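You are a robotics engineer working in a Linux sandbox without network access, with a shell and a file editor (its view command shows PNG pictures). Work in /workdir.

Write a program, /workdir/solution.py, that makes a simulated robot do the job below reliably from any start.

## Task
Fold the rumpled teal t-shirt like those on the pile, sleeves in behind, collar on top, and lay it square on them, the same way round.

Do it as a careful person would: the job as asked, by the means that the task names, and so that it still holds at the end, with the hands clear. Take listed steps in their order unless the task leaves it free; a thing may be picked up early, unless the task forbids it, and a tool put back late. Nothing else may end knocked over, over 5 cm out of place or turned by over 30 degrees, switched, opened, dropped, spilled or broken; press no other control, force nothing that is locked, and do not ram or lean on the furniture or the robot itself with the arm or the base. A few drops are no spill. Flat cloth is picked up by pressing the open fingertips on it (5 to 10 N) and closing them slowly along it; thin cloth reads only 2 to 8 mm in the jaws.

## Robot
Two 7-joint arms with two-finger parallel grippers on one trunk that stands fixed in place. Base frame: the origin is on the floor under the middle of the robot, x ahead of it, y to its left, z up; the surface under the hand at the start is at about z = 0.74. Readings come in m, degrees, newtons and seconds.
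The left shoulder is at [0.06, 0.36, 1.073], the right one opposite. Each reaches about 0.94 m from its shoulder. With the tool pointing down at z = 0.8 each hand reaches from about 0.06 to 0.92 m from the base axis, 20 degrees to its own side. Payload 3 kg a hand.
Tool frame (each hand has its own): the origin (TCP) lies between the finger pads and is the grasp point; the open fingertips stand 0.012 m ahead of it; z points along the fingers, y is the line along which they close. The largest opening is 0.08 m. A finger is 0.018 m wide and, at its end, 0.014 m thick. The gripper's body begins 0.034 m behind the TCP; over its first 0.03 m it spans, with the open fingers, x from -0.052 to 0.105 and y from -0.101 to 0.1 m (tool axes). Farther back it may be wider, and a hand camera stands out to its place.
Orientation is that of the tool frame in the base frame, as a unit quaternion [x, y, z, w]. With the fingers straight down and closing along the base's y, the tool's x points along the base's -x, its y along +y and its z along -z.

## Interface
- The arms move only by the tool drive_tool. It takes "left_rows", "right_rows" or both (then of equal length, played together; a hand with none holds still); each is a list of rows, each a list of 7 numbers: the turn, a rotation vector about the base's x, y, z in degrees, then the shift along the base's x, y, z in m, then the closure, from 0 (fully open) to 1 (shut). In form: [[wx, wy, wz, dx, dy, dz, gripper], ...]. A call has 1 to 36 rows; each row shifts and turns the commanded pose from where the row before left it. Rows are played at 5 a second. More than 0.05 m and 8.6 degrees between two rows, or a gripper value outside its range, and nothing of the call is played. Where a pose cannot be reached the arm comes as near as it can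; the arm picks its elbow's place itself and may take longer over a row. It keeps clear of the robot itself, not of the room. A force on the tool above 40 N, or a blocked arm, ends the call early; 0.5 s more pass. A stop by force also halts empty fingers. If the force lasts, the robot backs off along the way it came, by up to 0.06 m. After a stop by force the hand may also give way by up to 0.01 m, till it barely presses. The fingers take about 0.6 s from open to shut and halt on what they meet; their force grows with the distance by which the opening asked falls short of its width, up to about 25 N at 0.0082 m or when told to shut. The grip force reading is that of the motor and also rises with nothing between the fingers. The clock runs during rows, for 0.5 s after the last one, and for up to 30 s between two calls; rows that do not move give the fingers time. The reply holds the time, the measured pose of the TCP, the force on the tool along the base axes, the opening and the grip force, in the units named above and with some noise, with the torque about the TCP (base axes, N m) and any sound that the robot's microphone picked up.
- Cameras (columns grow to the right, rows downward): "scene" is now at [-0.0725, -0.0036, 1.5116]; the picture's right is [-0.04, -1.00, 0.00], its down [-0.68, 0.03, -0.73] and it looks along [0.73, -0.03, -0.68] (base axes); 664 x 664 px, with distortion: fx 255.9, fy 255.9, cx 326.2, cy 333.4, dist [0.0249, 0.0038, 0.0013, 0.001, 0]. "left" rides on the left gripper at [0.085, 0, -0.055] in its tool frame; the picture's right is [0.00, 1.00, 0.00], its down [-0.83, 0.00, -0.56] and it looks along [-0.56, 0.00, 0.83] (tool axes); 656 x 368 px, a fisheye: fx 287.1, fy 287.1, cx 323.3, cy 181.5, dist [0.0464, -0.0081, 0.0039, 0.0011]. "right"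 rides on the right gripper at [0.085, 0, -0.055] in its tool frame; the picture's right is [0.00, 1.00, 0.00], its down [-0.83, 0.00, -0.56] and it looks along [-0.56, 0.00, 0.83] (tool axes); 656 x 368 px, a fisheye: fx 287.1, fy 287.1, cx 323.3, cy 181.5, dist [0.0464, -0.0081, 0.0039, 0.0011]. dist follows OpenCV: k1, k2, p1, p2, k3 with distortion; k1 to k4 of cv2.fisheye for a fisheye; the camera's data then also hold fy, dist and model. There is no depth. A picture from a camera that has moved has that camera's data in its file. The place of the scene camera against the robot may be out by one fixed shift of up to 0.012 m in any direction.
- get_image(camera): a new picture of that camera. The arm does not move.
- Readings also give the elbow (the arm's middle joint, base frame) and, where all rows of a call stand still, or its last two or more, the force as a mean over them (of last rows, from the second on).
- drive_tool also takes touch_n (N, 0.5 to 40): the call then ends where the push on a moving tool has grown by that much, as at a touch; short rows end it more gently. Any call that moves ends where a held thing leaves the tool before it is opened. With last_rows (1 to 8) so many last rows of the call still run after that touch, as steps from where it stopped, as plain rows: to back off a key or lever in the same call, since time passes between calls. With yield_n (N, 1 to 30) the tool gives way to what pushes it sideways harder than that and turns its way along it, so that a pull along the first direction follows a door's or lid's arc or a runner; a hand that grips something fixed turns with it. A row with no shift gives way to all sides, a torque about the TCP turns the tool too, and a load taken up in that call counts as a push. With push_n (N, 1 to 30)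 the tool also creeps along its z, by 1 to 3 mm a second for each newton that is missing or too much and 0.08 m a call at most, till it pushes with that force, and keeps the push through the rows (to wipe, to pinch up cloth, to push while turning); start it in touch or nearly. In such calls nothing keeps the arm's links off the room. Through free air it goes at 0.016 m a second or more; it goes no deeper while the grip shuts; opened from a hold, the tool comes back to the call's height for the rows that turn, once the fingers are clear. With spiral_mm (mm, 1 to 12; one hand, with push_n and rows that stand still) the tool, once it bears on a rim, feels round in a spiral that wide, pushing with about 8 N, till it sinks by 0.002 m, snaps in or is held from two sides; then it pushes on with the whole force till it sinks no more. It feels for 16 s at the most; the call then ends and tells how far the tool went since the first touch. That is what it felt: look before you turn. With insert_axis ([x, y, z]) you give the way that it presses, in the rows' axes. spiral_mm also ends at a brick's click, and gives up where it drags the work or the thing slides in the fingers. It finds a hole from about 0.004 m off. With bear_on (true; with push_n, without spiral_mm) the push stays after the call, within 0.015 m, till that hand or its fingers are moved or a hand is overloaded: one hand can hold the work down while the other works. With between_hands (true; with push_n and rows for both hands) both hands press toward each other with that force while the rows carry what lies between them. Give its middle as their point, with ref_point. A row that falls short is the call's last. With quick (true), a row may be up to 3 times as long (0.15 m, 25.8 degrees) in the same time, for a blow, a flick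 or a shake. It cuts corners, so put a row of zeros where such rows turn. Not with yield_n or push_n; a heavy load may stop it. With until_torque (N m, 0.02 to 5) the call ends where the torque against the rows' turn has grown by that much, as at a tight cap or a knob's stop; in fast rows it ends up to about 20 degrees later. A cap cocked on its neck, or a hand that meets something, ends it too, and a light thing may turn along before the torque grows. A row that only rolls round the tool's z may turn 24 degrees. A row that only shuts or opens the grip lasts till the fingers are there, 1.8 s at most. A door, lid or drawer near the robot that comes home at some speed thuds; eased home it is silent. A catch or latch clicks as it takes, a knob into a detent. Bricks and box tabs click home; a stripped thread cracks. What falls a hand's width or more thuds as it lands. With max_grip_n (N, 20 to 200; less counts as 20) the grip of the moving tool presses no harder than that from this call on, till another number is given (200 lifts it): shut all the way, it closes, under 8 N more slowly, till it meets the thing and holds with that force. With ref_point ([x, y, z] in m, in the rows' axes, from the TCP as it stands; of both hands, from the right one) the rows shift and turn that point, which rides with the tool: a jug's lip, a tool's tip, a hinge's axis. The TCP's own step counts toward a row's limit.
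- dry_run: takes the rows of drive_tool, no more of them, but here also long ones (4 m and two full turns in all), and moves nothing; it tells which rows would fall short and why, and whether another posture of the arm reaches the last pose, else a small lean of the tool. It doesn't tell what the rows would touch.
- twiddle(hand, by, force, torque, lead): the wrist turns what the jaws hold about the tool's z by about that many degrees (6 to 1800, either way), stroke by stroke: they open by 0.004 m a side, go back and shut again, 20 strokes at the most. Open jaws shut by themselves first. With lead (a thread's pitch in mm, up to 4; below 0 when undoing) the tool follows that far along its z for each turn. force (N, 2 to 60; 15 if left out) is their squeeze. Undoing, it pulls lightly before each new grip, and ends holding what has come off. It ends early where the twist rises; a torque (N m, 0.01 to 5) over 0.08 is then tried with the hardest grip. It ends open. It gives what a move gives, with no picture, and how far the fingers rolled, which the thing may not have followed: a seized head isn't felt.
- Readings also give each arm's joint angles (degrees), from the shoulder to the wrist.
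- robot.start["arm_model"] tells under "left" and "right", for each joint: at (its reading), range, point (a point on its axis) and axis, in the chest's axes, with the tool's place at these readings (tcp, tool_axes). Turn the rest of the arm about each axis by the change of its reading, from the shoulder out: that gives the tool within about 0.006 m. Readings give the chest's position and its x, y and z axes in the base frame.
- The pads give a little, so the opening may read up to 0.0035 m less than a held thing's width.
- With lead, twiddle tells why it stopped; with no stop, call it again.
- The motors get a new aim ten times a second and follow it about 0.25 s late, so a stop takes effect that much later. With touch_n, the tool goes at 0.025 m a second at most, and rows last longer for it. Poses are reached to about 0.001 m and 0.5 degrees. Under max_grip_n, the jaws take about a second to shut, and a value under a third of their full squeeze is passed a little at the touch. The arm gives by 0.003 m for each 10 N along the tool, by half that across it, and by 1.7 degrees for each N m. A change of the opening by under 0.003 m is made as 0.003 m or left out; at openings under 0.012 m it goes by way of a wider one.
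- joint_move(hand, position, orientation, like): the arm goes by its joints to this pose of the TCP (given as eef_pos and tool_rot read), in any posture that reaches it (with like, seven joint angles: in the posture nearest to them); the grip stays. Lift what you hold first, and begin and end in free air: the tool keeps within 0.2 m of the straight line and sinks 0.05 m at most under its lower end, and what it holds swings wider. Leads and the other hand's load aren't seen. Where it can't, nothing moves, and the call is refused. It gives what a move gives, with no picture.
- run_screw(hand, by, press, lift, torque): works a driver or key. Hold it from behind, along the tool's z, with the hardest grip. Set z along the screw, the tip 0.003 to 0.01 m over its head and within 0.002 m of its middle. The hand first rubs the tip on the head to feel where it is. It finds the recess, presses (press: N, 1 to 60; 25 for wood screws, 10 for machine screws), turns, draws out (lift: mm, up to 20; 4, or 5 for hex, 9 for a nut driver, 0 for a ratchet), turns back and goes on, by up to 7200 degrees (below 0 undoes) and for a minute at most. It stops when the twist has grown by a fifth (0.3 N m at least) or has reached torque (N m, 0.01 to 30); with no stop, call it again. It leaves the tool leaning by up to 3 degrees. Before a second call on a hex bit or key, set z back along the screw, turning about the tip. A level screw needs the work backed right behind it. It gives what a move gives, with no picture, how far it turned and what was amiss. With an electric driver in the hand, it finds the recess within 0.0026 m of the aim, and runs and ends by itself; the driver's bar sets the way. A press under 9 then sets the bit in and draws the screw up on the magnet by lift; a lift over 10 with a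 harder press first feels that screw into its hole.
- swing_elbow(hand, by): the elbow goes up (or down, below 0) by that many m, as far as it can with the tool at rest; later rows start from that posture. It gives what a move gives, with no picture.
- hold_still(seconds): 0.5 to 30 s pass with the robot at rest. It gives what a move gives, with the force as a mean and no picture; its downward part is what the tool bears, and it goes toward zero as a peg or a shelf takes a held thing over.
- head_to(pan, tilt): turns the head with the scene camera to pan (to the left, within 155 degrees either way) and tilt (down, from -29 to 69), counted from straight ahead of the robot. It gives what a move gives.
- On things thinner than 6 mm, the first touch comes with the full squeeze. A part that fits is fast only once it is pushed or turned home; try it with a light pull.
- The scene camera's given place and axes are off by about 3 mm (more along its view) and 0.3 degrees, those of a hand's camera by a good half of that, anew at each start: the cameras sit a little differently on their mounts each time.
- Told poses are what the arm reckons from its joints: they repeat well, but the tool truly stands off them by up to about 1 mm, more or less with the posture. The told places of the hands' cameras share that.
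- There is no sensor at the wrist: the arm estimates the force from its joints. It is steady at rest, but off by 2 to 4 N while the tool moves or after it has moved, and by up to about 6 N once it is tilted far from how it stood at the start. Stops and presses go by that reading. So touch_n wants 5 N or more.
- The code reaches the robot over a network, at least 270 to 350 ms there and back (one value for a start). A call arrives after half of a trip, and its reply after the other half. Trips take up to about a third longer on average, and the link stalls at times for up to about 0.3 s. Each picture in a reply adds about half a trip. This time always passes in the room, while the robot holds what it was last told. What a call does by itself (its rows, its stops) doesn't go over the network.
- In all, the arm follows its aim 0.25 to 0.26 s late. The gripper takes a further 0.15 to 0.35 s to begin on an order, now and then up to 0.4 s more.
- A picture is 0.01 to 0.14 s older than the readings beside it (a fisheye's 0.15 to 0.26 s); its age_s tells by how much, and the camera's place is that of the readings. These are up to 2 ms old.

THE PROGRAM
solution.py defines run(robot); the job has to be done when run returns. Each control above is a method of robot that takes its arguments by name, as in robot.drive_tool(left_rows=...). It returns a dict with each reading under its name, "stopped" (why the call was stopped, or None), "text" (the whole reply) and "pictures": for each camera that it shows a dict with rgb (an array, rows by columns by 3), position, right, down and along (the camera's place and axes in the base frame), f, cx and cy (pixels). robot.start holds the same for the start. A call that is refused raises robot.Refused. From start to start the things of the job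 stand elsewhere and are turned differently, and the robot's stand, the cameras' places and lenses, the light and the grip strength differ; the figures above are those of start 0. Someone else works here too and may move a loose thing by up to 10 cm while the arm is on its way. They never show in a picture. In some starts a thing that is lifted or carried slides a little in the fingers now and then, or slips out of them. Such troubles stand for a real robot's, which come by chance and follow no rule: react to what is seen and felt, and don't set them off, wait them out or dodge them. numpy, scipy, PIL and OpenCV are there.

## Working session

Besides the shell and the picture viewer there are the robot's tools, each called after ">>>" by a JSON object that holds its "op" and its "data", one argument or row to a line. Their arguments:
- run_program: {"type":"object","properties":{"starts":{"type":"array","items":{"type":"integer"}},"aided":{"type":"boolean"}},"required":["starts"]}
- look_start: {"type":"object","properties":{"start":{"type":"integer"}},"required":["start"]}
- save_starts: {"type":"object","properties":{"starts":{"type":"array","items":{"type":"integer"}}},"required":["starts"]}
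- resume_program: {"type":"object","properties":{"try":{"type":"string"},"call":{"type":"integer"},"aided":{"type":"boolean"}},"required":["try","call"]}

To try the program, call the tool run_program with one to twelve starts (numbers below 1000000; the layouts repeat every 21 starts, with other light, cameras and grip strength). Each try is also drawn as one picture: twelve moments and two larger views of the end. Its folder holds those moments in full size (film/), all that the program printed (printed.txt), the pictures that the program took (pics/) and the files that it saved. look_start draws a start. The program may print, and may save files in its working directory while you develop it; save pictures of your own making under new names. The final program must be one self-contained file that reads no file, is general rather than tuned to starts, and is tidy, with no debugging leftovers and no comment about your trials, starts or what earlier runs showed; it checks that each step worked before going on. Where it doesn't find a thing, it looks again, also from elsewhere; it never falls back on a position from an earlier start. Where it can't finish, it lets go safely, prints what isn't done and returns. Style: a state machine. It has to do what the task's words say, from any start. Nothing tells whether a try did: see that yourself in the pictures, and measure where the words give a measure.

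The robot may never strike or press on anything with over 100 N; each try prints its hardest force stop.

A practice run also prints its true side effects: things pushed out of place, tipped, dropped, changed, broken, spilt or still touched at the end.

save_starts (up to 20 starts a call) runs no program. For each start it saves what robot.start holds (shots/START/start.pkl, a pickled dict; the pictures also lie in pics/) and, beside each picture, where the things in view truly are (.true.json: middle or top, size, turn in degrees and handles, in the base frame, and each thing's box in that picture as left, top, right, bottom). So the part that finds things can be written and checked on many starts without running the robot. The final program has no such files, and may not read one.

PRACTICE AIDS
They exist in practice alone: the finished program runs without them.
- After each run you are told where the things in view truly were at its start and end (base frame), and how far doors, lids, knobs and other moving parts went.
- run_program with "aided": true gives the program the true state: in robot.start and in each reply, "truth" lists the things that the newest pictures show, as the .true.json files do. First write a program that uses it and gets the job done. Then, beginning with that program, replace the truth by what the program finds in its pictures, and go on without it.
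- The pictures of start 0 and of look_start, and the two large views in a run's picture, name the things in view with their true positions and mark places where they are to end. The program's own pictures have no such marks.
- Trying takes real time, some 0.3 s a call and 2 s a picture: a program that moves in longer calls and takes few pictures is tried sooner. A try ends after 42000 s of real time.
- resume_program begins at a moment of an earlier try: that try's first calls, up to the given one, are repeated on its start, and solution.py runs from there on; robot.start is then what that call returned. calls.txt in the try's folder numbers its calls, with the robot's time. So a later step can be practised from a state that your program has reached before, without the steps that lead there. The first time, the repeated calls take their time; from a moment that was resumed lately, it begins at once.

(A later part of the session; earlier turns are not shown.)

```bash
cd /workdir/dev; sed -n 420,800p src/d_job.py
```

```text
            self.near, self.right = edges
            self.arms.elbow_limit['left'] = stack.centre[1] - 0.055
            close = self.look_at_pile(stack.centre)
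            height = print_height([overview, close], stack.centre)
            if height is None:
                continue
            self.pile_top = height + 0.01
            stack = find_stack([cloth for cloth in TopView(close, self.pile_top - 0.018).cloths()
                                if length(cloth.centre - stack.centre) < 0.15])
            if stack and self.take_pile(as_folded_shirt(stack), close):
                self.note('mat', edges)
                return self.inspect
        return self.conclude('the shirt and its pile were not found')

    def inspect(self):
        """Looks at the shirt from above with the hands out of the way, and checks that the pile is where it was."""
        if self.stage == 'laid':
            return self.check_lay
        if self.pile_print is None:
            self.locate_pile(self.pile.centre)
        z = TABLE_Z + {'strip': 0.008, 'packet': 0.012, 'turned': 0.008}.get(self.stage, 0.005)
        right = self.aside() if self.stage in ('strip', 'packet') else self.resting('right')
        looks = [('left', {'left': self.looking(max(self.middle, 0.0)), 'right': right}),
                 ('right', {'left': self.resting('left'), 'right': self.looking(self.parking[1])})]
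        for hand, poses in looks[::-1] if self.stage == 'turned' else looks:
            self.arms.travel(poses, {})
            picture = self.picture(hand)
            if hand == 'left' and TopView(picture, self.pile_top - 0.01).print_near(self.pile_print, 0.015) is None:
                self.locate_pile(self.pile.centre)
                continue
            self.shirt = self.free_cloth(picture, z)
            if self.shirt:
                return self.choose
        raise Interrupted('the shirt is not in view')

    def choose(self):
        """Goes on with the next step if the last one came out well, else opens the shirt out again."""
        if self.arms.reading['time'] > TIME_LIMIT:
            return self.conclude('the shirt could not be folded in time')
        if self.misses > 2:
            self.stage = 'loose'
        self.note('stage', self.stage, 'area', self.shirt.area, 'print', self.shirt.shows_print)
        if self.stage == 'turned' and self.front_is_neat():
            return self.lay_on_pile if self.docked else self.fetch_pile
        if self.pushed:
            self.stage = 'loose'
            return self.return_pile
        if self.stage == 'packet' and self.packet_is_neat():
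            return self.turn_over
        if self.stage == 'strip' and self.strip_is_neat():
            return self.fold_in_half
        self.sides = find_sides(self.shirt)
        if not self.sides and self.stage == 'spread':
            self.sides = side_of_triangle(self.shirt)
        self.note('sides', [(s.cuff, s.hem, s.whole) for s in self.sides])
        if self.stage == 'one side' and self.one_side_is_folded():
            return self.fold_near_side
        return self.take_side if self.sides and self.passes < 7 and self.misses < 3 else self.take_tip

    def take_tip(self):
        """Picks the shirt up by the part that sticks out most, with the right hand if that reaches it."""
        outline = self.shirt.outline
        tips = outline[np.argsort(-np.linalg.norm(outline - self.shirt.centre, axis=1))[::15]]
        for tip in tips[min(self.misses, len(tips) - 1):]:
            inward = self.shirt.inward(tip)
            point = self.on_mat(tip + 0.018 * inward, inward)
            for hand in ('right', 'left'):
                for _, p in self.pinch_options(hand, point, bearing(inward), 0.05)[:2]:
                    before = [{'left': self.resting('left'), 'right': changed(p, up=0.22)}] if hand == 'right' else []
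                    if self.get_ready({hand: p}, before=before):
                        self.grab({hand: p}, 0.035, before)
                        self.lead, self.trailed, self.passes = hand, 0, 0
                        self.drawn = hand == 'left' and not self.drawn
                        return self.draw_nearer if self.drawn else self.trail
        return self.conclude('the shirt is out of reach')

    def draw_nearer(self):
        """Draws the held tip to where the right hand reaches it."""
        aim = self.arms.aim['left']
        end = {'left': reaching('left', np.array([self.near + 0.19, self.middle - 0.13]), 0.775, aim[YAW])}
        self.arms.move({'left': changed(aim, up=0.04)}, raised(end, 0.03), end, *self.arms.releasing(end))
        return self.inspect

    def trail(self):
        """Hangs the shirt from one hand, trails it over the mat and takes its far tip with the other."""
        lead, free, aim = self.lead, OTHER[self.lead], self.arms.aim
        side, yaw = SIDE[lead], -SIDE[lead] * 60
        start = np.array([self.near + 0.06, self.middle - 0.19 * side])
        end = np.array([min(self.near + 0.3, 0.85), self.middle + 0.26 * side])
        look = {free: self.looking(self.middle - 0.12 * side)}
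        release = self.arms.releasing({free: aim[free]}) if aim[free][Z] < 0.9 else [{}]
        self.arms.move(*release[:-1], release[-1] | {lead: changed(aim[lead], up=0.09), 'step': 0.04})
        legs = [{lead: changed(aim[lead], up=0.1), free: self.resting(free)},
                {lead: reaching(lead, start, 1.25, yaw), free: changed(self.resting(free), (-0.08, 0))},
                {lead: reaching(lead, start + 0.75 * (end - start), 0.84, yaw)},
                {lead: reaching(lead, end, 0.8, yaw), free: self.resting(free)}, look, {}]
        self.arms.travel(*legs)
        self.trailed += 1
        for _ in range(3):
            shirt = self.free_cloth(self.picture(free), TABLE_Z + 0.005)
            if shirt is None:
                break
            tip = shirt.farthest_from(end)
            inward = shirt.inward(tip)
            point = self.on_mat(tip + 0.016 * inward, inward)
            options = [p for _, p in self.pinch_options(free, point, bearing(inward), TIP_OPENING)
                       if clearance({lead: aim[lead], free: p}) > 0.2]
            self.note('length', length(point - end))
            poses = next(({free: p} for p in options[:4] if self.get_ready({free: p})), None)
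            if poses is None:
                break
            self.arms.move(raised(poses, 0.072), raised(poses, 0.022))
            if self.arms.pinch([free]):
                self.lead, self.span = free, length(point - end)
                return self.spread if self.span > LONG_HOLD or self.trailed >= 4 else self.trail
            self.arms.move(*self.arms.releasing({free: aim[free]}), look, {})
        return self.recover

    def spread(self):
        """Stretches the shirt between both hands and draws it over the table's edge onto the mat."""
        y, gap, far = max(0.02, self.right + 0.27), self.near - 0.08, min(self.near + 0.305, 0.832)

        def both(x, z, span, yaw):
            return {hand: reaching(hand, (x, y + SIDE[hand] * span / 2), z, -SIDE[hand] * yaw) for hand in HANDS}

        self.arms.move(raised(self.arms.aim, 0.1))
        legs = [both(gap + 0.16, 1.12, self.span - 0.02, 70), both(gap, 1.14, self.span - 0.02, 70)]
        self.arms.arrange_elbows(*legs, both(gap, 0.8, self.span + 0.04, 70), both(far, 0.785, self.span + 0.04, 40))
        self.arms.move(*legs)
        self.arms.play(self.arms.plan([both(gap, 1.14, self.span + 0.08, 70) | {'step': 0.005}]), touch_n=5)
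        span = self.arms.aim['left'][1] - self.arms.aim['right'][1] - 0.01
        self.note('span', self.span, span)
        slack = both(far, 0.772, span - 0.03, 40)
        self.arms.move(both(gap - 0.04, 0.85, span, 70), both(self.near - 0.02, 0.79, span, 70),
                       both(self.near + 0.2, 0.785, span, 60), both(far, 0.785, span, 40), slack,
                       *self.arms.releasing(slack))
        self.stage = 'spread'
        return self.inspect

    def take_side(self):
        """Pinches a sleeve and the hem's corner below it."""
        options = []
        for side in self.sides:
            cuff, hem = self.side_targets(side)
            for hand in HANDS:
                crossed = -300 * SIDE[hand] * (cuff[0][1] - hem[0][1])
                for cost, poses in self.pair_options({hand: cuff, OTHER[hand]: hem})[:40]:
                    camera_inside = unit(poses[OTHER[hand]][YAW]) @ (hem[0] - cuff[0]) > 0
                    options.append((cost + crossed + 30 * camera_inside, hand, self.is_rough(side), poses))
        for cost, self.sleeve_hand, self.rough, poses in sorted(options, key=lambda option: option[0])[:12]:
            self.note('try', cost, self.sleeve_hand, self.rough, poses['left'], poses['right'], clearance(poses))
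            if self.get_ready(poses):
                self.grab(poses)
                self.passes += 1
                return self.fold_far_side
        return self.take_tip

    def fold_far_side(self):
        """Draws the shirt flat onto the mat by one side, and turns that side over.

        A doubled hem hangs lowest at first, so that it drops open."""
        aim, sleeve, hem = self.arms.aim, self.sleeve_hand, OTHER[self.sleeve_hand]
        yaws = {}
        for hand in HANDS:
            twist = aim[hand][YAW] - bearing(aim[OTHER[hand]][XY] - aim[hand][XY])
            yaws[hand] = -SIDE[hand] * (90 if abs(wrap(twist)) < 120 else -70)
        y = max(0.02, self.right + 0.29) if sleeve == 'right' else 0.02
        gap, centre = self.near - 0.1, max(self.near + 0.225, 0.76)
        crease = centre + self.width / 2 + SLEEVE_CREASE_LOSS[sleeve]
        hem_crease = centre + self.width / 2 + HEM_CREASE_LOSS - HEM_NARROWER
        lead = CUFF_HOLD[0] - HEM_HOLD[0]
        level = min(HANG_SPAN, length(aim[sleeve][XY] - aim[hem][XY]) - 0.005) if self.rough else HANG_SPAN
        hanging, dip = 0.93 * np.hypot(level, lead) * unit(ROUGH_SLOPE) if self.rough else (level, lead)
        drift = ROUGH_DRIFT * self.rough * SIDE[hem]

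        def both(hem_x, hem_z, sleeve_x, sleeve_z, lean=0, span=level, shift=0.0):
            return {hand: reaching(hand, (x, y + shift + SIDE[hand] * span / 2), z, yaws[hand], (lean, 0))
                    for hand, x, z in ((hem, hem_x, hem_z), (sleeve, sleeve_x, sleeve_z))}

        hang = [both(self.near + 0.05, 1.22 - dip, self.near + 0.05, 1.22, span=hanging, shift=drift / 2),
                both(gap, 1.26 - dip, gap, 1.26, span=hanging, shift=drift)]
        draw = [both(gap - 0.02, 0.86, gap - 0.02, 0.86 + (dip + lead) / 2, span=(hanging + level) / 2, shift=drift),
                both(self.near - 0.01, 0.8, self.near + 0.075, 0.85, shift=drift),
                both(centre + 0.01, 0.8, centre + 0.09, 0.84),
                both(centre + 0.115, 0.82, centre + 0.12, 0.945) | {'step': 0.035}]
        self.arms.move(raised(aim, 0.08))
        self.arms.arrange_elbows(*hang, *draw)
        self.arms.move(*hang)
        self.note('hang')
        self.arms.move(*draw)
        seen = self.free_cloth(self.picture('scene'), TABLE_Z + 0.005)
        face_up = seen is not None and seen.shows_print
        self.note('face up', face_up, 'yaws', yaws, 'sleeve', sleeve)
        end = both(2 * hem_crease - centre - HEM_HOLD[0], 0.768, 2 * crease - centre - CUFF_HOLD[0], 0.768, 14)
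        self.arms.move(both(hem_crease - 0.006, 0.8, crease - 0.015, 0.875, 14) | {'step': 0.03},
                       end | {'step': 0.03}, *self.arms.releasing(end, shift=(-0.01, 0)))
        self.stage = 'loose' if face_up or self.rough else 'one side'
        return self.inspect

    def fold_near_side(self):
        """Draws the shirt to the near edge of the mat and turns its near side over."""
        self.collar_way = way = -np.sign(self.crease.down[1])
        sleeve = 'left' if way > 0 else 'right'
        targets = dict(zip((sleeve, OTHER[sleeve]), self.side_targets(self.side)))
        hem_y = min(-0.13, self.left - 0.04 - HEM[1]) if way > 0 else max(0.2, self.right + 0.03 + HEM[1])
        far_x = max(self.near - 0.006, 0.545) + self.width
        goal = Frame(np.array([far_x, hem_y + way * HEM[1]]), np.array([0, -way]), np.array([-1, 0]))
        places = {}
        for hand, (point, _) in targets.items():
            held = self.crease.to_shirt(point)
            flap = held[0] - self.width - NEAR_CREASE_LOSS + (0 if hand == sleeve else 2 * HEM_NARROWER)
            start, end = goal.to_table(held), goal.to_table(held - [2 * flap, 0])
            places[hand] = [(point - [0.008, 0], 0.763), (start, 0.765)] + arch(start, end, 0.76, 0.772, 0.85 * flap)
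            self.note(hand, 'held', held, 'flap', flap)
        for _, poses in self.pair_options(targets)[:8]:
            legs = [{hand: self.above_pile(reaching(hand, *places[hand][i], poses[hand][YAW])) for hand in HANDS}
                    | {'step': step} for i, step in enumerate((0.01, 0.035, 0.04, 0.04, 0.04, 0.04))]
            self.note('try', poses['left'], poses['right'], clearance(poses))
            if self.get_ready(poses, legs):
                self.grab(poses)
                self.arms.move(*legs, *self.arms.releasing({hand: legs[-1][hand] for hand in HANDS}, shift=(0.01, 0)))
                self.stage = 'strip'
                return self.inspect
        return self.take_side

    def fold_in_half(self):
        """Carries both corners of the hem over to the collar, first drawing the strip back to make room."""
        box, facing = self.box, bearing(self.box.axis)
        span, deeper = max(box.widths[0] - 0.036, 0.125), 0.005 * self.misses
        hold = box.foot + (SIDE_OPENING / 2 - 0.004 + deeper) * box.axis
        travel = 2 * (box.length - self.home.length + LENGTH_GROWTH - HALF_CREASE_LOSS - deeper)
        start = hold - max(travel - 0.11 - abs(hold[1]), 0.01) * box.axis
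        grip = on_fold(hold, TOUCH_Z, facing, span, opening=SIDE_OPENING)
        end = start + travel * box.axis - HALF_DRIFT
        places = [(hold, 0.785), (start, 0.795)] + arch(start, end, 0.775, 0.79, HALF_ARCH)
        steps = (0.015, 0.02, 0.025, 0.04, 0.04, 0.03)
        for dodge in (10, 16, 22):
            poses = [on_fold(xy, z, facing, span, dodge=share * dodge)
                     for (xy, z), share in zip(places, (0, 0, 0, 0.4, 1, 1))]
            poses = [{hand: self.above_pile(p) for hand, p in pair.items()} for pair in poses]
            legs = [pair | {'step': step} for pair, step in zip(poses, steps)]
            legs += self.arms.releasing(poses[-1], shift=0.01 * box.axis)
            legs += [apart(legs[-1], 0.06)]
            self.note('half', dodge, grip['left'], grip['right'], 'start', start, 'travel', travel, poses[-1]['left'], poses[-1]['right'])
            before = self.approach(grip, legs)
            if before:
                self.grab(grip, 0.03, before)
                self.arms.move(*legs)
                self.stage = 'packet'
                return self.inspect
        return self.take_tip

    def turn_over(self):
        """Lays the folded shirt down front up, the same way round as the pile, on the right of the mat."""
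        if self.carry(bearing(-self.box.axis), TABLE_Z, self.parking, self.home.axis, TABLE_Z, 'turned'):
            return self.inspect
        return self.take_tip

    def fetch_pile(self):
        """Slides the pile to where both hands reach it."""
        self.locate_pile(self.pile.centre)
        self.push_pile('left', self.dock)
        if not self.docked:
            raise Interrupted('the pile did not follow the hand')
        self.returns = 0
        return self.inspect

    def lay_on_pile(self):
        """Lays the folded shirt on the pile, middle on middle."""
        pile = self.pile
        foot = pile.centre - self.box.length / 2 * pile.axis
        if not self.carry(bearing(self.box.axis), TABLE_Z, foot, pile.axis, self.pile_top, 'laid'):
            self.misses += 1
            raise Interrupted('the pile is out of reach')
        return self.check_lay

    def check_lay(self):
        """Makes sure that the shirt lies on top of the pile and flush with its edges.

        Shirt and pile share one silhouette, so it is the print that tells where the shirt itself lies."""
        pile = self.pile
        close = self.look_at_pile(pile.centre)
        self.arms.travel({'right': self.looking(self.parking[1] - 0.04)}, {})
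        overview = self.picture('right')
        height = print_height([overview, close], pile.centre)
        mark = None if height is None else TopView(close, height).print_near(pile.centre, 0.1)
        cloths = TopView(close, self.pile_top + 0.012).cloths()
        self.shirt = self.free_cloth(overview, TABLE_Z + 0.02)
        self.note('height', height)
        if mark is not None and cloths and -0.004 < height - self.pile_top < 0.06:
            both = min(cloths, key=lambda cloth: length(cloth.centre - pile.centre))
            overhang = max(pile.overhang(both.outline).max(), 0)
            error = mark - self.mark @ [pile.axis, pile.across] - pile.centre
            self.note('lay', 'overhang', overhang, 'error', error, 'ext', pile.local(both.outline).min(0), pile.local(both.outline).max(0))
            if overhang < 0.018 and np.abs(error).max() < 0.019:
                return self.conclude('the shirt is less neat than those on the pile' if self.worst_miss > 1 else None)
            if self.arms.reading['time'] > TIME_LIMIT - 100:
                return self.conclude('the shirt lies on the pile, but not flush with its edges')
            if overhang < 0.06 and length(error) < 0.05:
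                self.box.put(pile.centre + error - FOLD_BULGE * pile.axis, pile.axis)
                return self.take_back
        return self.clear_pile

    def take_back(self):
        """Carries a shirt that has missed the pile's edges back to the mat, to be measured and laid anew."""
        if not self.carry(bearing(self.box.axis), self.pile_top - 0.01, self.parking, self.home.axis, TABLE_Z, 'laid'):
            return self.clear_pile
        self.stage = 'turned'
        return self.inspect

    def clear_pile(self):
        """Lifts a shirt that has not come to lie neatly on the pile, so that it is folded anew."""
        grips = [{'left': pose(self.pile.centre, self.pile_top + 0.005, -40, opening=PACKET_OPENING)}]
        if self.shirt:
            point = self.shirt.points[np.argmax(self.shirt.depth(self.shirt.points))]
            hands = HANDS if point[1] > 0 else HANDS[::-1]
            grips[:0] = [{hand: p} for hand in hands for _, p in self.pinch_options(hand, point, 0, 0.05)[:1]]
        (hand, p), = grips[0].items()
        self.arms.travel({other: self.resting(other) for other in HANDS})
        self.arms.arrange_elbows(grips[0])
        self.grab(grips[0], 0.06)
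        self.arms.move({hand: reaching(hand, p[XY], 1.2, p[YAW])})
        return self.recover

    def return_pile(self):
        """Slides the pile back to where it stood."""
        if self.pile_print is None:
            self.locate_pile(self.pile.centre)
        way = self.home.centre - self.pile.centre
        ahead, leftward = -self.home.local(self.pile.centre)
        if max(ahead, leftward) > PILE_HOME and self.returns < 5:
            self.returns += 1
            self.push_pile('foot' if ahead > leftward else 'right', self.home.centre)
            return self.return_pile
        self.note('returned', way, bearing(self.pile.axis) - bearing(self.home.axis))
        if length(way) > 0.045:
            self.undone.append('the pile is not back in its place')
        self.pushed = False
        return self.finish if self.ending else self.inspect

    def recover(self):
        """Puts down over the mat whatever is held, opens the hands and goes on from a new look."""
        self.setbacks += 1
        if self.setbacks > MOST_SETBACKS + 4:
            self.undone.append('the arms could not be brought to rest')
            return None
        arms = self.arms
        holding = arms.holding()
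        if any(arms.aim[hand][0] < self.near + 0.1 or arms.aim[hand][Z] > 0.85 for hand in holding):
            place = np.array([self.near + 0.22, self.parking[1] if self.pushed else self.middle])
            shift = place - np.mean([arms.aim[hand][XY] for hand in holding], 0)
            places = {hand: arms.aim[hand][XY] + shift for hand in holding}
            for z in (1.0, 0.82):
                arms.play(arms.plan([{hand: reaching(hand, places[hand], z, arms.aim[hand][YAW]) if hand in holding
                                      else self.resting(hand) for hand in HANDS}]))
        low = {hand: arms.aim[hand] for hand in HANDS if arms.aim[hand][Z] < 0.9 or arms.holds(hand)}
        if low:
            arms.play(arms.plan(arms.releasing(low)))
        if clearance(arms.aim) < 0.2:
            arms.play(arms.plan([apart(arms.aim, 0.05)]))
        if self.pushed and self.setbacks > MOST_SETBACKS + 2:
            self.pushed = False
            return self.conclude('the pile is not back in its place')
        if self.ending:
            return self.conclude()
        if self.setbacks > MOST_SETBACKS:
            return self.conclude('the shirt is not folded and on the pile after many setbacks')
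        return self.inspect if self.pile else self.survey

    def finish(self):
        """Takes the open hands clear of the table."""
        if self.home:
            self.arms.travel({hand: self.resting(hand) for hand in HANDS})
        return None


def run(robot):
    Job(robot).run()
```

```bash
cd /workdir/dev; cat skew.py | head -40; python3 skew.py 028; cat flow.sh; cat ruck.py
```

```text
import re,sys,glob,numpy as np
for run in sys.argv[1:]:
  for d in sorted(glob.glob(f'/workdir/runs/{run}_start*')):
    L=open(d+'/log.txt').read().split('\n'); st=None; box=None; c=None
    for i,l in enumerate(L):
        if l.startswith('state'): 
            if l.split()[1] in('turn_over','take_back','lay_on_pile'): st=l.split()[1]
        if l.startswith('carry'): c=l; cs=st; pb=box
        if l.startswith('box'):
            box=l
            if c and cs in('turn_over','take_back'):
                A=[np.array(eval(x)) for x in re.findall(r'\[.*?\]',c)]; w=l.split(); p=pb.split()
                mk=L[i+1] if L[i+1].startswith('mark') else ''
                print(d[-11:].replace('_start',':'),cs[:6],'dg',c.split()[1],'pk',p[2],p[3],'L',p[7],'| 1stL',A[2][[0,1,2,4,5]].round(2).tolist(),'R',A[3][[0,4,5]].round(2).tolist(),'foot',A[4].tolist(),'->',w[2],'ax',w[3],'L',w[7],'wv',w[9][:6],'sk',w[11],mk[5:])
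            c=None
028:23 turn_o dg 0 pk [0.641,0.055] -97.24 L 0.2258 | 1stL [0.81, -0.07, 0.98, 16.18, -29.22] R [0.82, -0.54, 19.72] foot [0.544, -0.15] -> [0.534,-0.138] ax -3.12 L 0.2355 wv 0.0146 sk 2.147 [0.005,-0.011]
028:23 turn_o dg 0 pk [0.627,0.045] -92.04 L 0.2242 | 1stL [0.81, -0.07, 0.97, 16.15, -29.26] R [0.81, -0.54, 19.72] foot [0.544, -0.15] -> [0.544,-0.142] ax 0.5855 L 0.2034 wv 0.0064 sk 4.279 [-0.006,0.006]
028:23 take_b dg 0 pk [0.544,-0.142] 0.5004 L 0.2032 | 1stL [0.79, -0.07, 0.95, 9.17, -25.35] R [0.79, -0.54, 19.72] foot [0.544, -0.15] -> [0.546,-0.152] ax 3.025 L 0.2192 wv 0.0071 sk 7.016 [-0.011,0.005]
028:24 turn_o dg 0 pk [0.623,0.057] -91.48 L 0.225 | 1stL [0.81, -0.02, 0.98, 7.81, -23.91] R [0.81, -0.64, 19.66] foot [0.54, -0.092] -> [0.53,-0.094] ax 3.738 L 0.2379 wv 0.0037 sk 1.128 [0.003,-0.0]
028:24 take_b dg 0 pk [0.53,-0.094] 3.864 L 0.238 | 1stL [0.82, -0.01, 0.99, 11.44, -25.6] R [0.82, 1.29, 20.19] foot [0.54, -0.092] -> [0.573,-0.087] ax 4.185 L 0.2297 wv 0.0025 sk 2.315 [-0.007,-0.004]
028:25 turn_o dg 0 pk [0.627,0.049] -93 L 0.2154 | 1stL [0.79, -0.01, 0.96, 4.25, -22.12] R [0.8, -0.66, 19.66] foot [0.536, -0.096] -> [0.523,-0.103] ax 2.602 L 0.2163 wv 0.0043 sk 2.119 [-0.002,0.012]
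028:26 turn_o dg 0 pk [0.615,0.043] -90.07 L 0.2201 | 1stL [0.8, -0.06, 0.97, 11.14, -26.25] R [0.8, -0.68, 19.64] foot [0.538, -0.142] -> [0.545,-0.145] ax 3.319 L 0.2101 wv 0.0060 sk -4.879 [-0.006,0.003]
028:26 take_b dg 0 pk [0.545,-0.146] 3.486 L 0.2103 | 1stL [0.79, -0.05, 0.96, 7.66, -24.28] R [0.8, -0.68, 19.64] foot [0.538, -0.142] -> [0.546,-0.14] ax 1.176 L 0.2285 wv 0.0028 sk 1.063 [-0.008,0.001]
028:26 take_b dg 0 pk [0.546,-0.14] 1.176 L 0.2285 | 1stL [0.81, -0.06, 0.98, 14.64, -28.18] R [0.81, -0.68, 19.64] foot [0.538, -0.142] -> [0.568,-0.13] ax -3.812 L 0.2222 wv 0.0032 sk -1.566 [-0.014,-0.004]
028:27 turn_o dg 0 pk [0.637,0.081] -86.44 L 0.2183 | 1stL [0.85, -0.01, 0.97, 22.26, -30.47] R [0.86, 9.15, 22.24] foot [0.592, -0.09] -> [0.574,-0.104] ax 13.23 L 0.2402 wv 0.0346 sk 14.04 [0.01,-0.007]
028:28 turn_o dg 0 pk [0.642,0.048] -91.85 L 0.2251 | 1stL [0.86, -0.07, 0.98, 35.89, -39.21] R [0.86, 9.22, 21.45] foot [0.592, -0.15] -> [0.578,-0.154] ax 8.023 L 0.2409 wv 0.0170 sk 6.02 [0.008,0.006]
028:29 turn_o dg 0 pk [0.622,0.048] -93.36 L 0.2183 | 1stL [0.8, -0.07, 0.97, 14.58, -28.35] R [0.81, -0.7, 19.63] foot [0.544, -0.15] -> [0.518,-0.144] ax 0.4359 L 0.2239 wv 0.0067 sk 2.76 [-0.001,0.009]
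028:30 turn_o dg 0 pk [0.62,0.051] -91.85 L 0.2179 | 1stL [0.8, -0.07, 0.97, 12.68, -27.31] R [0.8, -0.56, 19.71] foot [0.538, -0.15] -> [0.513,-0.157] ax 2.995 L 0.2244 wv 0.0045 sk 1.19 [0.001,0.005]
028:43 turn_o dg 0 pk [0.626,0.045] -92.83 L 0.2108 | 1stL [0.79, -0.01, 0.96, 4.19, -22.1] R [0.8, -0.6, 19.69] foot [0.542, -0.092] -> [0.521,-0.095] ax 2.541 L 0.226 wv 0.0069 sk 1.776 [-0.004,0.001]
028:44 turn_o dg 0 pk [0.625,0.054] -93.25 L 0.2187 | 1stL [0.8, -0.07, 0.97, 12.6, -27.29] R [0.8, -0.49, 19.75] foot [0.54, -0.15] -> [0.517,-0.149] ax 2.136 L 0.2306 wv 0.0036 sk 0.6975 [-0.001,0.007]
028:63 turn_o dg 0 pk [0.633,0.052] -91.94 L 0.2177 | 1stL [0.85, -0.05, 0.97, 25.46, -33.36] R [0.85, 5.24, 20.78] foot [0.588, -0.14] -> [0.575,-0.152] ax 8.642 L 0.2235 wv 0.0068 sk 8.12 [0.004,-0.0]
028:63 take_b dg 0 pk [0.575,-0.152] 8.612 L 0.2235 | 1stL [0.85, -0.06, 0.97, 29.02, -35.17] R [0.86, 7.2, 21.16] foot [0.588, -0.14] -> [0.609,-0.134] ax 0.9532 L 0.2207 wv 0.0087 sk 3.296 [-0.011,-0.003]
R=$1; shift
for k in "$@"; do echo "== $k"; grep -E "^(state|face up|span|stage|interr|FORCED|within| +c[0-9]+ (t=|pic))" /workdir/runs/${R}_start$k/log.txt | awk '/^ +c[0-9]+ t=/{split($2,a,"=");t=a[2];next} /^ +c[0-9]+ pic/{p=$1;next} /^state/{if($2!="inspect"&&$2!="choose"&&$2!="fold_far_side")printf "%s@%d ",$2,t;next} /^face/{printf "[%s %s] ",($3=="True"?"up":"dn"),substr($NF,1,1);next} /^span/{printf "[%.2f] ",$3;next} /^stage/{printf "<%s> ",p;next} /^interr/{printf "!! ";next} /^FORCED/{printf "FORCED ";next} /^within False/{$1="";$2="";printf "REJ%s ",$0}' | sed -E 's/take_//g; s/fold_//g; s/_pile//g'; echo; done
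import re,sys,glob,json,numpy as np
rows=[]
for run in sys.argv[1:]:
  for d in sorted(glob.glob(f'/workdir/runs/{run}_start*')):
    L=open(d+'/log.txt').read().split('\n'); pic=None; tr=None; pend=None; st=None
    for l in L:
        if l.startswith('mat'): near,right=eval(l.split()[1])
        if l.startswith('state'): st=l.split()[1]
        m=re.search(r'pic (p\d+_\w+_left)',l)
        if m:
            T=[o for o in json.load(open(f'{d}/{m.group(1)}.json'))['truth'] if 'lies_open' in o]
            if not T: continue
            T=T[0]
            if pend and pend[0].split()[2:4]==['right','False']:
                A=[np.array(eval(x)) for x in re.findall(r'\[.*?\]',pend[0])]; O=np.array(pend[1]['own_corners'])[:,:2]
                H=O[:2][np.argmin(O[:2,0])]; C=O[2:][np.argmin(O[2:,0])]
                N=np.array(T['own_corners'])[:,:2]; hn,hf=N[:2][np.argsort(N[:2,0])]; cn,cf=N[2:][np.argsort(N[2:,0])]; nk=np.array(T['neck'][:2])
                r=[near,right,*(A[1][:2]-C),*(A[0][:2]-H),np.linalg.norm(A[0][:2]-A[1][:2]),hf[1]-nk[1],hn[1]-nk[1],hf[1]-cf[1],cf[1]-nk[1],T['top_z']-0.74]
                rows.append(r); print(d[-11:].replace('_start',':').replace('/',''),m.group(1)[:4],' '.join('%4.0f'%(1000*v) for v in r),'yaw',A[0][3].round(),A[1][3].round())
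            pend=None; pic=T
        if l.startswith('try') and st=='take_side': tr=l
        if l.startswith('face up'): pend=(tr,pic)
R=np.array(rows); print('near right cuffdx cuffdy hemdx hemdy dist | farlen nearlen hem-cuff cuff-neck top'); print(np.round(np.corrcoef(R.T)[7],2)); print(np.round(R.mean(0)*1000),np.round(R.std(0)*1000))
```

```bash
cd /workdir/runs; for d in 028_*; do echo "== $d"; grep -E "^(mat|carry|box|mark|lay |height|within|FORCED|state (turn_over|take_back|lay_on))" $d/log.txt | grep -A3 -E "^carry" | cut -c1-260 | grep -v "^--" | tail -14; done 2>/dev/null | head -150
```

```text
== 028_start23
box foot [0.544,-0.142] 0.5855 widths [0.182,0.182] length 0.2034 wavy 0.006404 skew 4.279 fill 0.9039 notch 0.01443
mark [-0.006,0.006]
within True (0.27 0.98 0.49 0.36 0.33 0.13)
carry 0 [0.574,-0.069,0.755,-89.5,0.175,-20.087,0.072] [0.575,-0.214,0.755,90.5,-0.174,19.912,0.072] [0.799,0.228,0.995,-88.29,0.606,-20.289,0.0] [0.803,0.082,0.995,91.71,16.597,29.925,0.0] foot [0.554,0.148]
height 0.8126
lay overhang 0.02775 error [-0.005,0.005] ext [-0.139,-0.091] [0.108,0.1]
state take_back
carry 0 [0.568,0.227,0.786,-88.29,0.606,-20.289,0.072] [0.573,0.081,0.786,91.71,-0.588,19.693,0.072] [0.789,-0.07,0.953,-88.419,9.172,-25.351,0.0] [0.793,-0.216,0.953,91.581,-0.544,19.717,0.0] foot [0.544,-0.15]
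box foot [0.546,-0.152] 3.025 widths [0.172,0.194] length 0.2192 wavy 0.007113 skew 7.016 fill 0.9287 notch 0.01387
mark [-0.011,0.005]
within True (0.39 0.26 0.55 0.58 0.26 0.58)
carry 0 [0.572,-0.082,0.755,-86.975,1.083,-20.499,0.072] [0.579,-0.218,0.755,93.025,-1.028,19.445,0.072] [0.807,0.223,1.011,-88.29,0.606,-20.289,0.0] [0.811,0.088,1.011,91.71,20.026,31.983,0.0] foot [0.546,0.148]
height 0.8123
lay overhang 0.006979 error [-0.005,0.003] ext [-0.118,-0.091] [0.106,0.097]
== 028_start24
box foot [0.53,-0.094] 3.738 widths [0.175,0.191] length 0.2379 wavy 0.003728 skew 1.128 fill 0.9228 notch 0.01406
mark [0.003,-0.0]
within True (0.2 0.49 0.29 0.09 0.02 0.32)
carry 0 [0.556,-0.023,0.755,-86.136,1.393,-20.627,0.072] [0.565,-0.162,0.755,93.864,-1.302,19.282,0.072] [0.811,0.287,1.031,-87.032,1.062,-20.49,0.0] [0.818,0.147,1.031,92.968,35.554,43.935,0.0] foot [0.543,0.203]
height 0.8156
lay overhang 0.01373 error [-0.016,-0.002] ext [-0.126,-0.095] [0.109,0.097]
FORCED back
carry 0 [0.545,0.272,0.788,-87.032,1.062,-20.49,0.072] [0.552,0.133,0.788,92.968,-1.009,19.456,0.072] [0.82,-0.013,0.988,-88.129,11.435,-25.605,0.0] [0.824,-0.153,0.988,91.871,1.288,20.187,0.0] foot [0.54,-0.092]
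box foot [0.573,-0.087] 4.185 widths [0.175,0.207] length 0.2297 wavy 0.002505 skew 2.315 fill 0.9328 notch 0.01615
mark [-0.007,-0.004]
within True (0.91 0.12 0.19 0.19 0.25 0.68)
carry 0 [0.598,-0.015,0.755,-85.815,1.513,-20.674,0.072] [0.608,-0.154,0.755,94.185,-1.406,19.219,0.072] [0.817,0.287,1.022,-87.032,1.062,-20.49,0.0] [0.824,0.148,1.022,92.968,42.29,48.252,0.0] foot [0.547,0.203]
height 0.8176
lay overhang 0.01161 error [-0.013,0.001] ext [-0.111,-0.097] [0.105,0.105]
== 028_start25
carry 0 [0.548,0.023,0.755,-3.003,29.945,-1.571,0.072] [0.703,0.015,0.755,176.997,-10.0,0.525,0.072] [0.793,-0.01,0.965,-88.093,4.247,-22.124,0.0] [0.798,-0.165,0.965,91.907,-0.655,19.656,0.0] foot [0.536,-0.096]
box foot [0.523,-0.103] 2.602 widths [0.185,0.185] length 0.2163 wavy 0.00436 skew 2.119 fill 0.9283 notch 0.01163
mark [-0.002,0.012]
within True (0.33 0.51 0.34 0.18 0.68 0.02)
carry 0 [0.549,-0.027,0.755,-87.481,0.898,-20.42,0.072] [0.556,-0.176,0.755,92.519,-0.86,19.542,0.072] [0.808,0.287,1.012,-87.263,0.978,-20.454,0.0] [0.815,0.138,1.012,92.737,30.787,40.426,0.0] foot [0.551,0.2]
height 0.8101
lay overhang 0.006603 error [-0.007,-0.002] ext [-0.118,-0.101] [0.112,0.099]
== 028_start26
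box foot [0.546,-0.14] 1.176 widths [0.179,0.195] length 0.2285 wavy 0.002835 skew 1.063 fill 0.9193 notch 0.01686
mark [-0.008,0.001]
within True (0.41 0.13 0.22 0.09 0.07 0.66)
carry 0 [0.574,-0.067,0.755,-88.824,0.415,-20.201,0.072] [0.577,-0.211,0.755,91.176,-0.406,19.791,0.072] [0.815,0.238,1.02,-87.103,1.037,-20.479,0.0] [0.822,0.095,1.02,92.897,24.777,34.841,0.0] foot [0.546,0.152]
height 0.8132
lay overhang 0.01093 error [-0.007,-0.007] ext [-0.11,-0.104] [0.114,0.092]
FORCED back
carry 0 [0.558,0.218,0.787,-87.103,1.037,-20.479,0.072] [0.565,0.075,0.787,92.897,-0.985,19.47,0.072] [0.808,-0.061,0.978,-88.032,14.641,-28.181,0.0] [0.813,-0.204,0.978,91.968,-0.675,19.645,0.0] foot [0.538,-0.142]
box foot [0.568,-0.13] -3.812 widths [0.178,0.205] length 0.2222 wavy 0.003263 skew -1.566 fill 0.931 notch 0.01357
mark [-0.014,-0.004]
within True (0.85 0.15 0.25 0.13 0.23 0.82)
carry 0 [0.603,-0.061,0.755,-93.812,-1.285,-19.292,0.072] [0.594,-0.202,0.755,86.188,1.374,20.619,0.072] [0.812,0.237,1.014,-87.103,1.037,-20.479,0.0] [0.819,0.095,1.014,92.897,23.028,33.869,0.0] foot [0.549,0.153]
height 0.8125
lay overhang 0.01093 error [-0.01,-0.002] ext [-0.111,-0.104] [0.104,0.1]
== 028_start27
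carry 0 [0.568,0.047,0.755,3.56,29.923,1.861,0.072] [0.709,0.055,0.755,183.56,-0.019,-0.001,0.072] [0.852,-0.012,0.968,-88.471,22.262,-30.466,0.0] [0.856,-0.154,0.968,91.529,9.154,22.235,0.0] foot [0.592,-0.09]
box foot [0.574,-0.104] 13.23 widths [0.172,0.187] length 0.2402 wavy 0.03461 skew 14.04 fill 0.9076 notch 0.01133
mark [0.01,-0.007]
within False (0.11 0.69 2.66 1.17 0.41 0.03)
== 028_start28
carry 0 [0.568,0.02,0.755,-1.853,29.979,-0.97,0.072] [0.714,0.016,0.755,178.147,-6.002,0.194,0.072] [0.859,-0.068,0.975,-88.191,35.892,-39.21,0.0] [0.863,-0.215,0.975,91.809,9.219,21.454,0.0] foot [0.592,-0.15]
box foot [0.578,-0.154] 8.023 widths [0.18,0.191] length 0.2409 wavy 0.01705 skew 6.02 fill 0.9223 notch 0.01404
mark [0.008,0.006]
within False (0.22 0.63 1.31 0.5 0.34 0.16)
== 028_start29
carry 0 [0.549,0.022,0.755,-3.359,29.931,-1.757,0.072] [0.691,0.014,0.755,176.641,-10.0,0.587,0.072] [0.804,-0.07,0.968,-87.958,14.579,-28.347,0.0] [0.809,-0.212,0.968,92.042,-0.7,19.631,0.0] foot [0.544,-0.15]
box foot [0.518,-0.144] 0.4359 widths [0.173,0.182] length 0.2239 wavy 0.006732 skew 2.76 fill 0.9303 notch 0.01238
mark [-0.001,0.009]
within True (0.11 0.06 0.52 0.23 0.49 0.18)
carry 0 [0.547,-0.075,0.755,-89.563,0.153,-20.076,0.072] [0.548,-0.212,0.755,90.437,-0.152,19.923,0.072] [0.811,0.226,1.017,-87.557,0.871,-20.408,0.0] [0.816,0.089,1.017,92.443,21.522,32.83,0.0] foot [0.546,0.146]
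height 0.8129
lay overhang 0.003774 error [-0.004,0.002] ext [-0.111,-0.095] [0.115,0.096]
== 028_start30
carry 0 [0.546,0.023,0.755,-1.848,29.979,-0.967,0.072] [0.693,0.019,0.755,178.152,-10.0,0.323,0.072] [0.798,-0.069,0.968,-88.372,12.679,-27.313,0.0] [0.802,-0.216,0.968,91.628,-0.56,19.708,0.0] foot [0.538,-0.15]
box foot [0.513,-0.157] 2.995 widths [0.178,0.182] length 0.2244 wavy 0.004591 skew 1.19 fill 0.9266 notch 0.01441
mark [0.001,0.005]
within True (0.17 0.03 0.35 0.1 0.29 0.08)
carry 0 [0.54,-0.084,0.755,-86.962,1.088,-20.501,0.072] [0.547,-0.226,0.755,93.038,-1.032,19.443,0.072] [0.811,0.227,1.021,-87.466,0.904,-20.422,0.0] [0.818,0.084,1.021,92.534,21.563,32.692,0.0] foot [0.545,0.144]
height 0.8035
lay overhang 0.006468 error [-0.014,0.003] ext [-0.115,-0.088] [0.101,0.099]
== 028_start31
== 028_start43
carry 0 [0.551,0.019,0.755,-2.832,29.951,-1.482,0.072] [0.698,0.012,0.755,177.168,-10.0,0.495,0.072] [0.794,-0.011,0.961,-88.254,4.19,-22.098,0.0] [0.799,-0.158,0.961,91.746,-0.6,19.686,0.0] foot [0.542,-0.092]
box foot [0.521,-0.095] 2.541 widths [0.181,0.183] length 0.226 wavy 0.006997 skew 1.776 fill 0.9241 notch 0.01367
mark [-0.004,0.001]
within True (0.23 0.02 0.54 0.15 0.05 0.38)
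carry 0 [0.548,-0.022,0.755,-87.341,0.95,-20.442,0.072] [0.555,-0.166,0.755,92.659,-0.906,19.515,0.072] [0.815,0.286,1.016,-87.82,0.775,-20.366,0.0] [0.821,0.142,1.016,92.18,35.986,43.828,0.0] foot [0.548,0.204]
height 0.811
lay overhang 0.004972 error [-0.013,0.0] ext [-0.11,-0.095] [0.101,0.098]
== 028_start44
carry 0 [0.551,0.029,0.755,-3.246,29.936,-1.698,0.072] [0.696,0.02,0.755,176.754,-10.0,0.567,0.072] [0.801,-0.071,0.969,-88.578,12.601,-27.286,0.0] [0.804,-0.216,0.969,91.422,-0.49,19.746,0.0] foot [0.54,-0.15]
box foot [0.517,-0.149] 2.136 widths [0.179,0.174] length 0.2306 wavy 0.00365 skew 0.6975 fill 0.9413 notch 0.01371
mark [-0.001,0.007]
within True (0.52 0.22 0.28 0.06 0.37 0.33)
carry 0 [0.544,-0.076,0.755,-87.912,0.742,-20.351,0.072] [0.549,-0.219,0.755,92.088,-0.716,19.623,0.072] [0.814,0.228,1.026,-88.027,0.7,-20.332,0.0] [0.819,0.085,1.026,91.973,21.75,32.798,0.0] foot [0.542,0.147]
height 0.8139
lay overhang 0.001554 error [-0.007,-0.003] ext [-0.109,-0.09] [0.113,0.092]
== 028_start63
carry 0 [0.554,0.024,0.755,-1.941,29.977,-1.016,0.072] [0.709,0.019,0.755,178.059,-6.002,0.203,0.072] [0.847,-0.054,0.968,-88.086,25.459,-33.359,0.0] [0.852,-0.209,0.968,91.914,5.236,20.782,0.0] foot [0.588,-0.14]
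box foot [0.575,-0.152] 8.642 widths [0.187,0.186] length 0.2235 wavy 0.006858 skew 8.12 fill 0.9105 notch 0.01664
mark [0.004,-0.0]
within True (0.52 0.09 0.53 0.68 0.01 0.15)
carry 0 [0.594,-0.073,0.755,-81.388,3.219,-21.255,0.072] [0.616,-0.222,0.755,98.612,-2.771,18.294,0.072] [0.841,0.242,1.013,-87.93,4.69,-20.947,0.0] [0.846,0.09,1.013,92.07,33.996,39.514,0.0] foot [0.576,0.156]
height 0.8057
lay overhang 0.01178 error [-0.008,-0.001] ext [-0.11,-0.103] [0.11,0.104]
FORCED back
carry 0 [0.587,0.232,0.785,-87.93,0.735,-20.348,0.072] [0.592,0.081,0.785,92.07,-0.709,19.626,0.072] [0.853,-0.055,0.973,-88.086,29.024,-35.174,0.0] [0.858,-0.207,0.973,91.914,7.2,21.164,0.0] foot [0.588,-0.14]
box foot [0.609,-0.134] 0.9532 widths [0.189,0.212] length 0.2207 wavy 0.008712 skew 3.296 fill 0.9175 notch 0.01497
mark [-0.011,-0.003]
within False (1.18 0.22 0.67 0.27 0.16 0.63)
```

```bash
cd /workdir/dev; diff src_027/d_job.py src_028/d_job.py | head -150; python3 skew.py 027 024 2>/dev/null | cut -c1-230
```

```text
25c25
< LENGTH_GROWTH = 0.007
---
> LENGTH_GROWTH = 0.003
27c27,28
< FOLD_SPRING = 0.02
---
> FOLD_SPRING = 0.024
> FOLD_BULGE = 0.008
30c31
< PACKET_LEAN = 0
---
> HALF_DRIFT = np.array([0.004, 0])
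77c78
< def on_fold(middle, z, facing, span, ahead=0, opening=0.0, dodge=0):
---
> def on_fold(middle, z, facing, span, opening=0.0, dodge=0):
84c85
<         lean = (ahead - dodge * (outward[0] < -0.7)) * unit(facing) - (20 - 10 * outward[0]) * outward
---
>         lean = -dodge * (outward[0] < -0.7) * unit(facing) - (20 - 10 * outward[0]) * outward
102,103c103
<         self.trailed = self.passes = self.misses = self.lays = self.returns = self.setbacks = 0
<         self.lay_error = np.zeros(2)
---
>         self.trailed = self.passes = self.misses = self.returns = self.setbacks = self.worst_miss = 0
147a148,151
>     @property
>     def docked(self):
>         return self.pile.centre[1] < self.dock[1] + 0.04
> 
217,218c221,222
<         slack = 2 if self.arms.reading['time'] > PATIENCE else 1
<         return all(np.abs(miss).max() < slack * limit for miss, limit in misses)
---
>         self.worst_miss = max(np.abs(miss).max() / limit for miss, limit in misses)
>         return self.worst_miss < (2 if self.arms.reading['time'] > PATIENCE else 1)
261c265
<         return self.within((box.widths - self.home.widths, 0.022), (box.length - self.home.length - 0.002, 0.019),
---
>         return self.within((box.widths - self.home.widths, 0.022), (box.length - self.home.length, 0.022),
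341c345
<             first = on_fold(end + (drop + drag) * axis, level + drop + 0.025, goal, span, PACKET_LEAN)
---
>             first = on_fold(end + (drop + drag) * axis, level + drop + 0.025, goal, span)
345,346c349,350
<         last = on_fold(end, level + 0.03, goal, span, PACKET_LEAN)
<         lay = [{'rows': 2}, on_fold(end + 0.03 * axis, level + 0.04, goal, span, PACKET_LEAN) | {'step': 0.03},
---
>         last = on_fold(end, level + 0.03, goal, span)
>         lay = [{'rows': 2}, on_fold(end + 0.03 * axis, level + 0.04, goal, span) | {'step': 0.03},
459c463
<             return self.lay_on_pile if abs(self.pile.centre[1] - self.dock[1]) < 0.04 else self.fetch_pile
---
>             return self.lay_on_pile if self.docked else self.fetch_pile
649c653,654
<         places = [(hold, 0.785), (start, 0.795)] + arch(start, start + travel * box.axis, 0.775, 0.79, HALF_ARCH)
---
>         end = start + travel * box.axis - HALF_DRIFT
>         places = [(hold, 0.785), (start, 0.795)] + arch(start, end, 0.775, 0.79, HALF_ARCH)
677c682
<         if abs(self.pile.centre[1] - self.dock[1]) >= 0.04:
---
>         if not self.docked:
679c684
<         self.lays, self.returns, self.lay_error = 0, 0, np.zeros(2)
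---
>         self.returns = 0
683c688
<         """Lays the folded shirt on the pile, from the mat or once more from the pile itself."""
---
>         """Lays the folded shirt on the pile, middle on middle."""
685,688c690,691
<         foot = pile.foot + (pile.length - self.box.length) / 2 * pile.axis - self.lay_error
<         floor = self.pile_top - 0.01 if self.stage == 'laid' else TABLE_Z
<         self.lays += 1
<         if not self.carry(bearing(self.box.axis), floor, foot, pile.axis, self.pile_top, 'laid'):
---
>         foot = pile.centre - self.box.length / 2 * pile.axis
>         if not self.carry(bearing(self.box.axis), TABLE_Z, foot, pile.axis, self.pile_top, 'laid'):
703a707
>         self.shirt = self.free_cloth(overview, TABLE_Z + 0.02)
710,716c714,716
<             if overhang < 0.016 and np.abs(error).max() < 0.017:
<                 return self.conclude()
<             if overhang < 0.06 and length(error) < 0.05 and self.lays < 3:
<                 self.box.put(pile.centre + error, pile.axis)
<                 self.lay_error += 0.7 * error
<                 return self.lay_on_pile
<             if self.arms.reading['time'] > PATIENCE:
---
>             if overhang < 0.018 and np.abs(error).max() < 0.019:
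>                 return self.conclude('the shirt is less neat than those on the pile' if self.worst_miss > 1 else None)
>             if self.arms.reading['time'] > TIME_LIMIT - 100:
718c718,720
<         self.shirt = self.free_cloth(overview, TABLE_Z + 0.02)
---
>             if overhang < 0.06 and length(error) < 0.05:
>                 self.box.put(pile.centre + error - FOLD_BULGE * pile.axis, pile.axis)
>                 return self.take_back
719a722,728
> 
>     def take_back(self):
>         """Carries a shirt that has missed the pile's edges back to the mat, to be measured and laid anew."""
>         if not self.carry(bearing(self.box.axis), self.pile_top - 0.01, self.parking, self.home.axis, TABLE_Z, 'laid'):
>             return self.clear_pile
>         self.stage = 'turned'
>         return self.inspect
027:11 turn_o dg 0 pk [0.644,0.055] -92.26 L 0.2167 | 1stL [0.85, -0.07, 0.97, 30.11, -33.55] R [0.85, 6.44, 20.22] foot [0.592, -0.15] -> [0.586,-0.149] ax 2.089 L 0.225 wv 0.0086 sk 4.571 [-0.006,0.015]
027:12 turn_o dg 0 pk [0.632,0.046] -94.02 L 0.215 | 1stL [0.79, -0.01, 0.96, 4.24, -22.1] R [0.8, -0.64, 19.66] foot [0.542, -0.09] -> [0.519,-0.099] ax 8.982 L 0.2345 wv 0.0073 sk 1.364 [0.006,-0.001]
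027:13 turn_o dg 0 pk [0.634,0.048] -94.67 L 0.2218 | 1stL [0.8, -0.07, 0.97, 16.0, -26.17] R [0.81, 4.39, 19.84] foot [0.544, -0.15] -> [0.538,-0.145] ax 2.548 L 0.2198 wv 0.0095 sk 2.77 [-0.002,0.006]
027:14 turn_o dg 0 pk [0.63,0.048] -93.11 L 0.2139 | 1stL [0.8, -0.07, 0.96, 12.68, -27.37] R [0.8, -0.59, 19.69] foot [0.544, -0.15] -> [0.52,-0.149] ax 5.613 L 0.2227 wv 0.0057 sk -1.544 [-0.005,0.002]
027:15 turn_o dg 0 pk [0.63,0.055] -90.73 L 0.2135 | 1stL [0.79, -0.07, 0.96, 12.55, -24.22] R [0.8, 4.36, 19.83] foot [0.54, -0.15] -> [0.516,-0.148] ax 2.361 L 0.222 wv 0.0062 sk 5.837 [-0.006,0.01]
027:16 turn_o dg 0 pk [0.642,0.044] -91.11 L 0.212 | 1stL [0.84, -0.06, 0.96, 25.33, -33.56] R [0.85, 5.25, 20.8] foot [0.592, -0.142] -> [0.58,-0.142] ax 8.746 L 0.2153 wv 0.0100 sk 7.745 [-0.001,0.001]
027:17 turn_o dg 0 pk [0.628,0.053] -92.28 L 0.2184 | 1stL [0.8, -0.07, 0.97, 14.31, -25.17] R [0.8, 4.36, 19.83] foot [0.544, -0.15] -> [0.548,-0.146] ax 1.687 L 0.2046 wv 0.0044 sk 2.03 [-0.007,0.007]
027:18 turn_o dg 0 pk [0.627,0.051] -90.96 L 0.2168 | 1stL [0.8, -0.02, 0.97, 5.98, -23.05] R [0.8, -0.63, 19.67] foot [0.544, -0.096] -> [0.53,-0.096] ax 8.151 L 0.2122 wv 0.0058 sk 6.404 [-0.002,0.008]
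027:19 turn_o dg 0 pk [0.628,0.05] -91.62 L 0.2152 | 1stL [0.8, -0.02, 0.96, 7.35, -21.04] R [0.8, 4.44, 19.85] foot [0.544, -0.096] -> [0.531,-0.097] ax 2.542 L 0.2029 wv 0.0039 sk 1.37 [-0.006,0.009]
027:21 turn_o dg 0 pk [0.644,0.052] -92.43 L 0.2119 | 1stL [0.84, -0.06, 0.96, 26.85, -31.51] R [0.85, 4.31, 19.81] foot [0.594, -0.142] -> [0.568,-0.138] ax 2.352 L 0.2154 wv 0.0057 sk 3.063 [-0.002,0.006]
027:22 turn_o dg 0 pk [0.632,0.051] -92.47 L 0.2129 | 1stL [0.79, -0.02, 0.96, 4.1, -22.09] R [0.8, -0.52, 19.73] foot [0.54, -0.096] -> [0.51,-0.1] ax 4.845 L 0.2269 wv 0.0036 sk 5.902 [-0.005,0.01]
```

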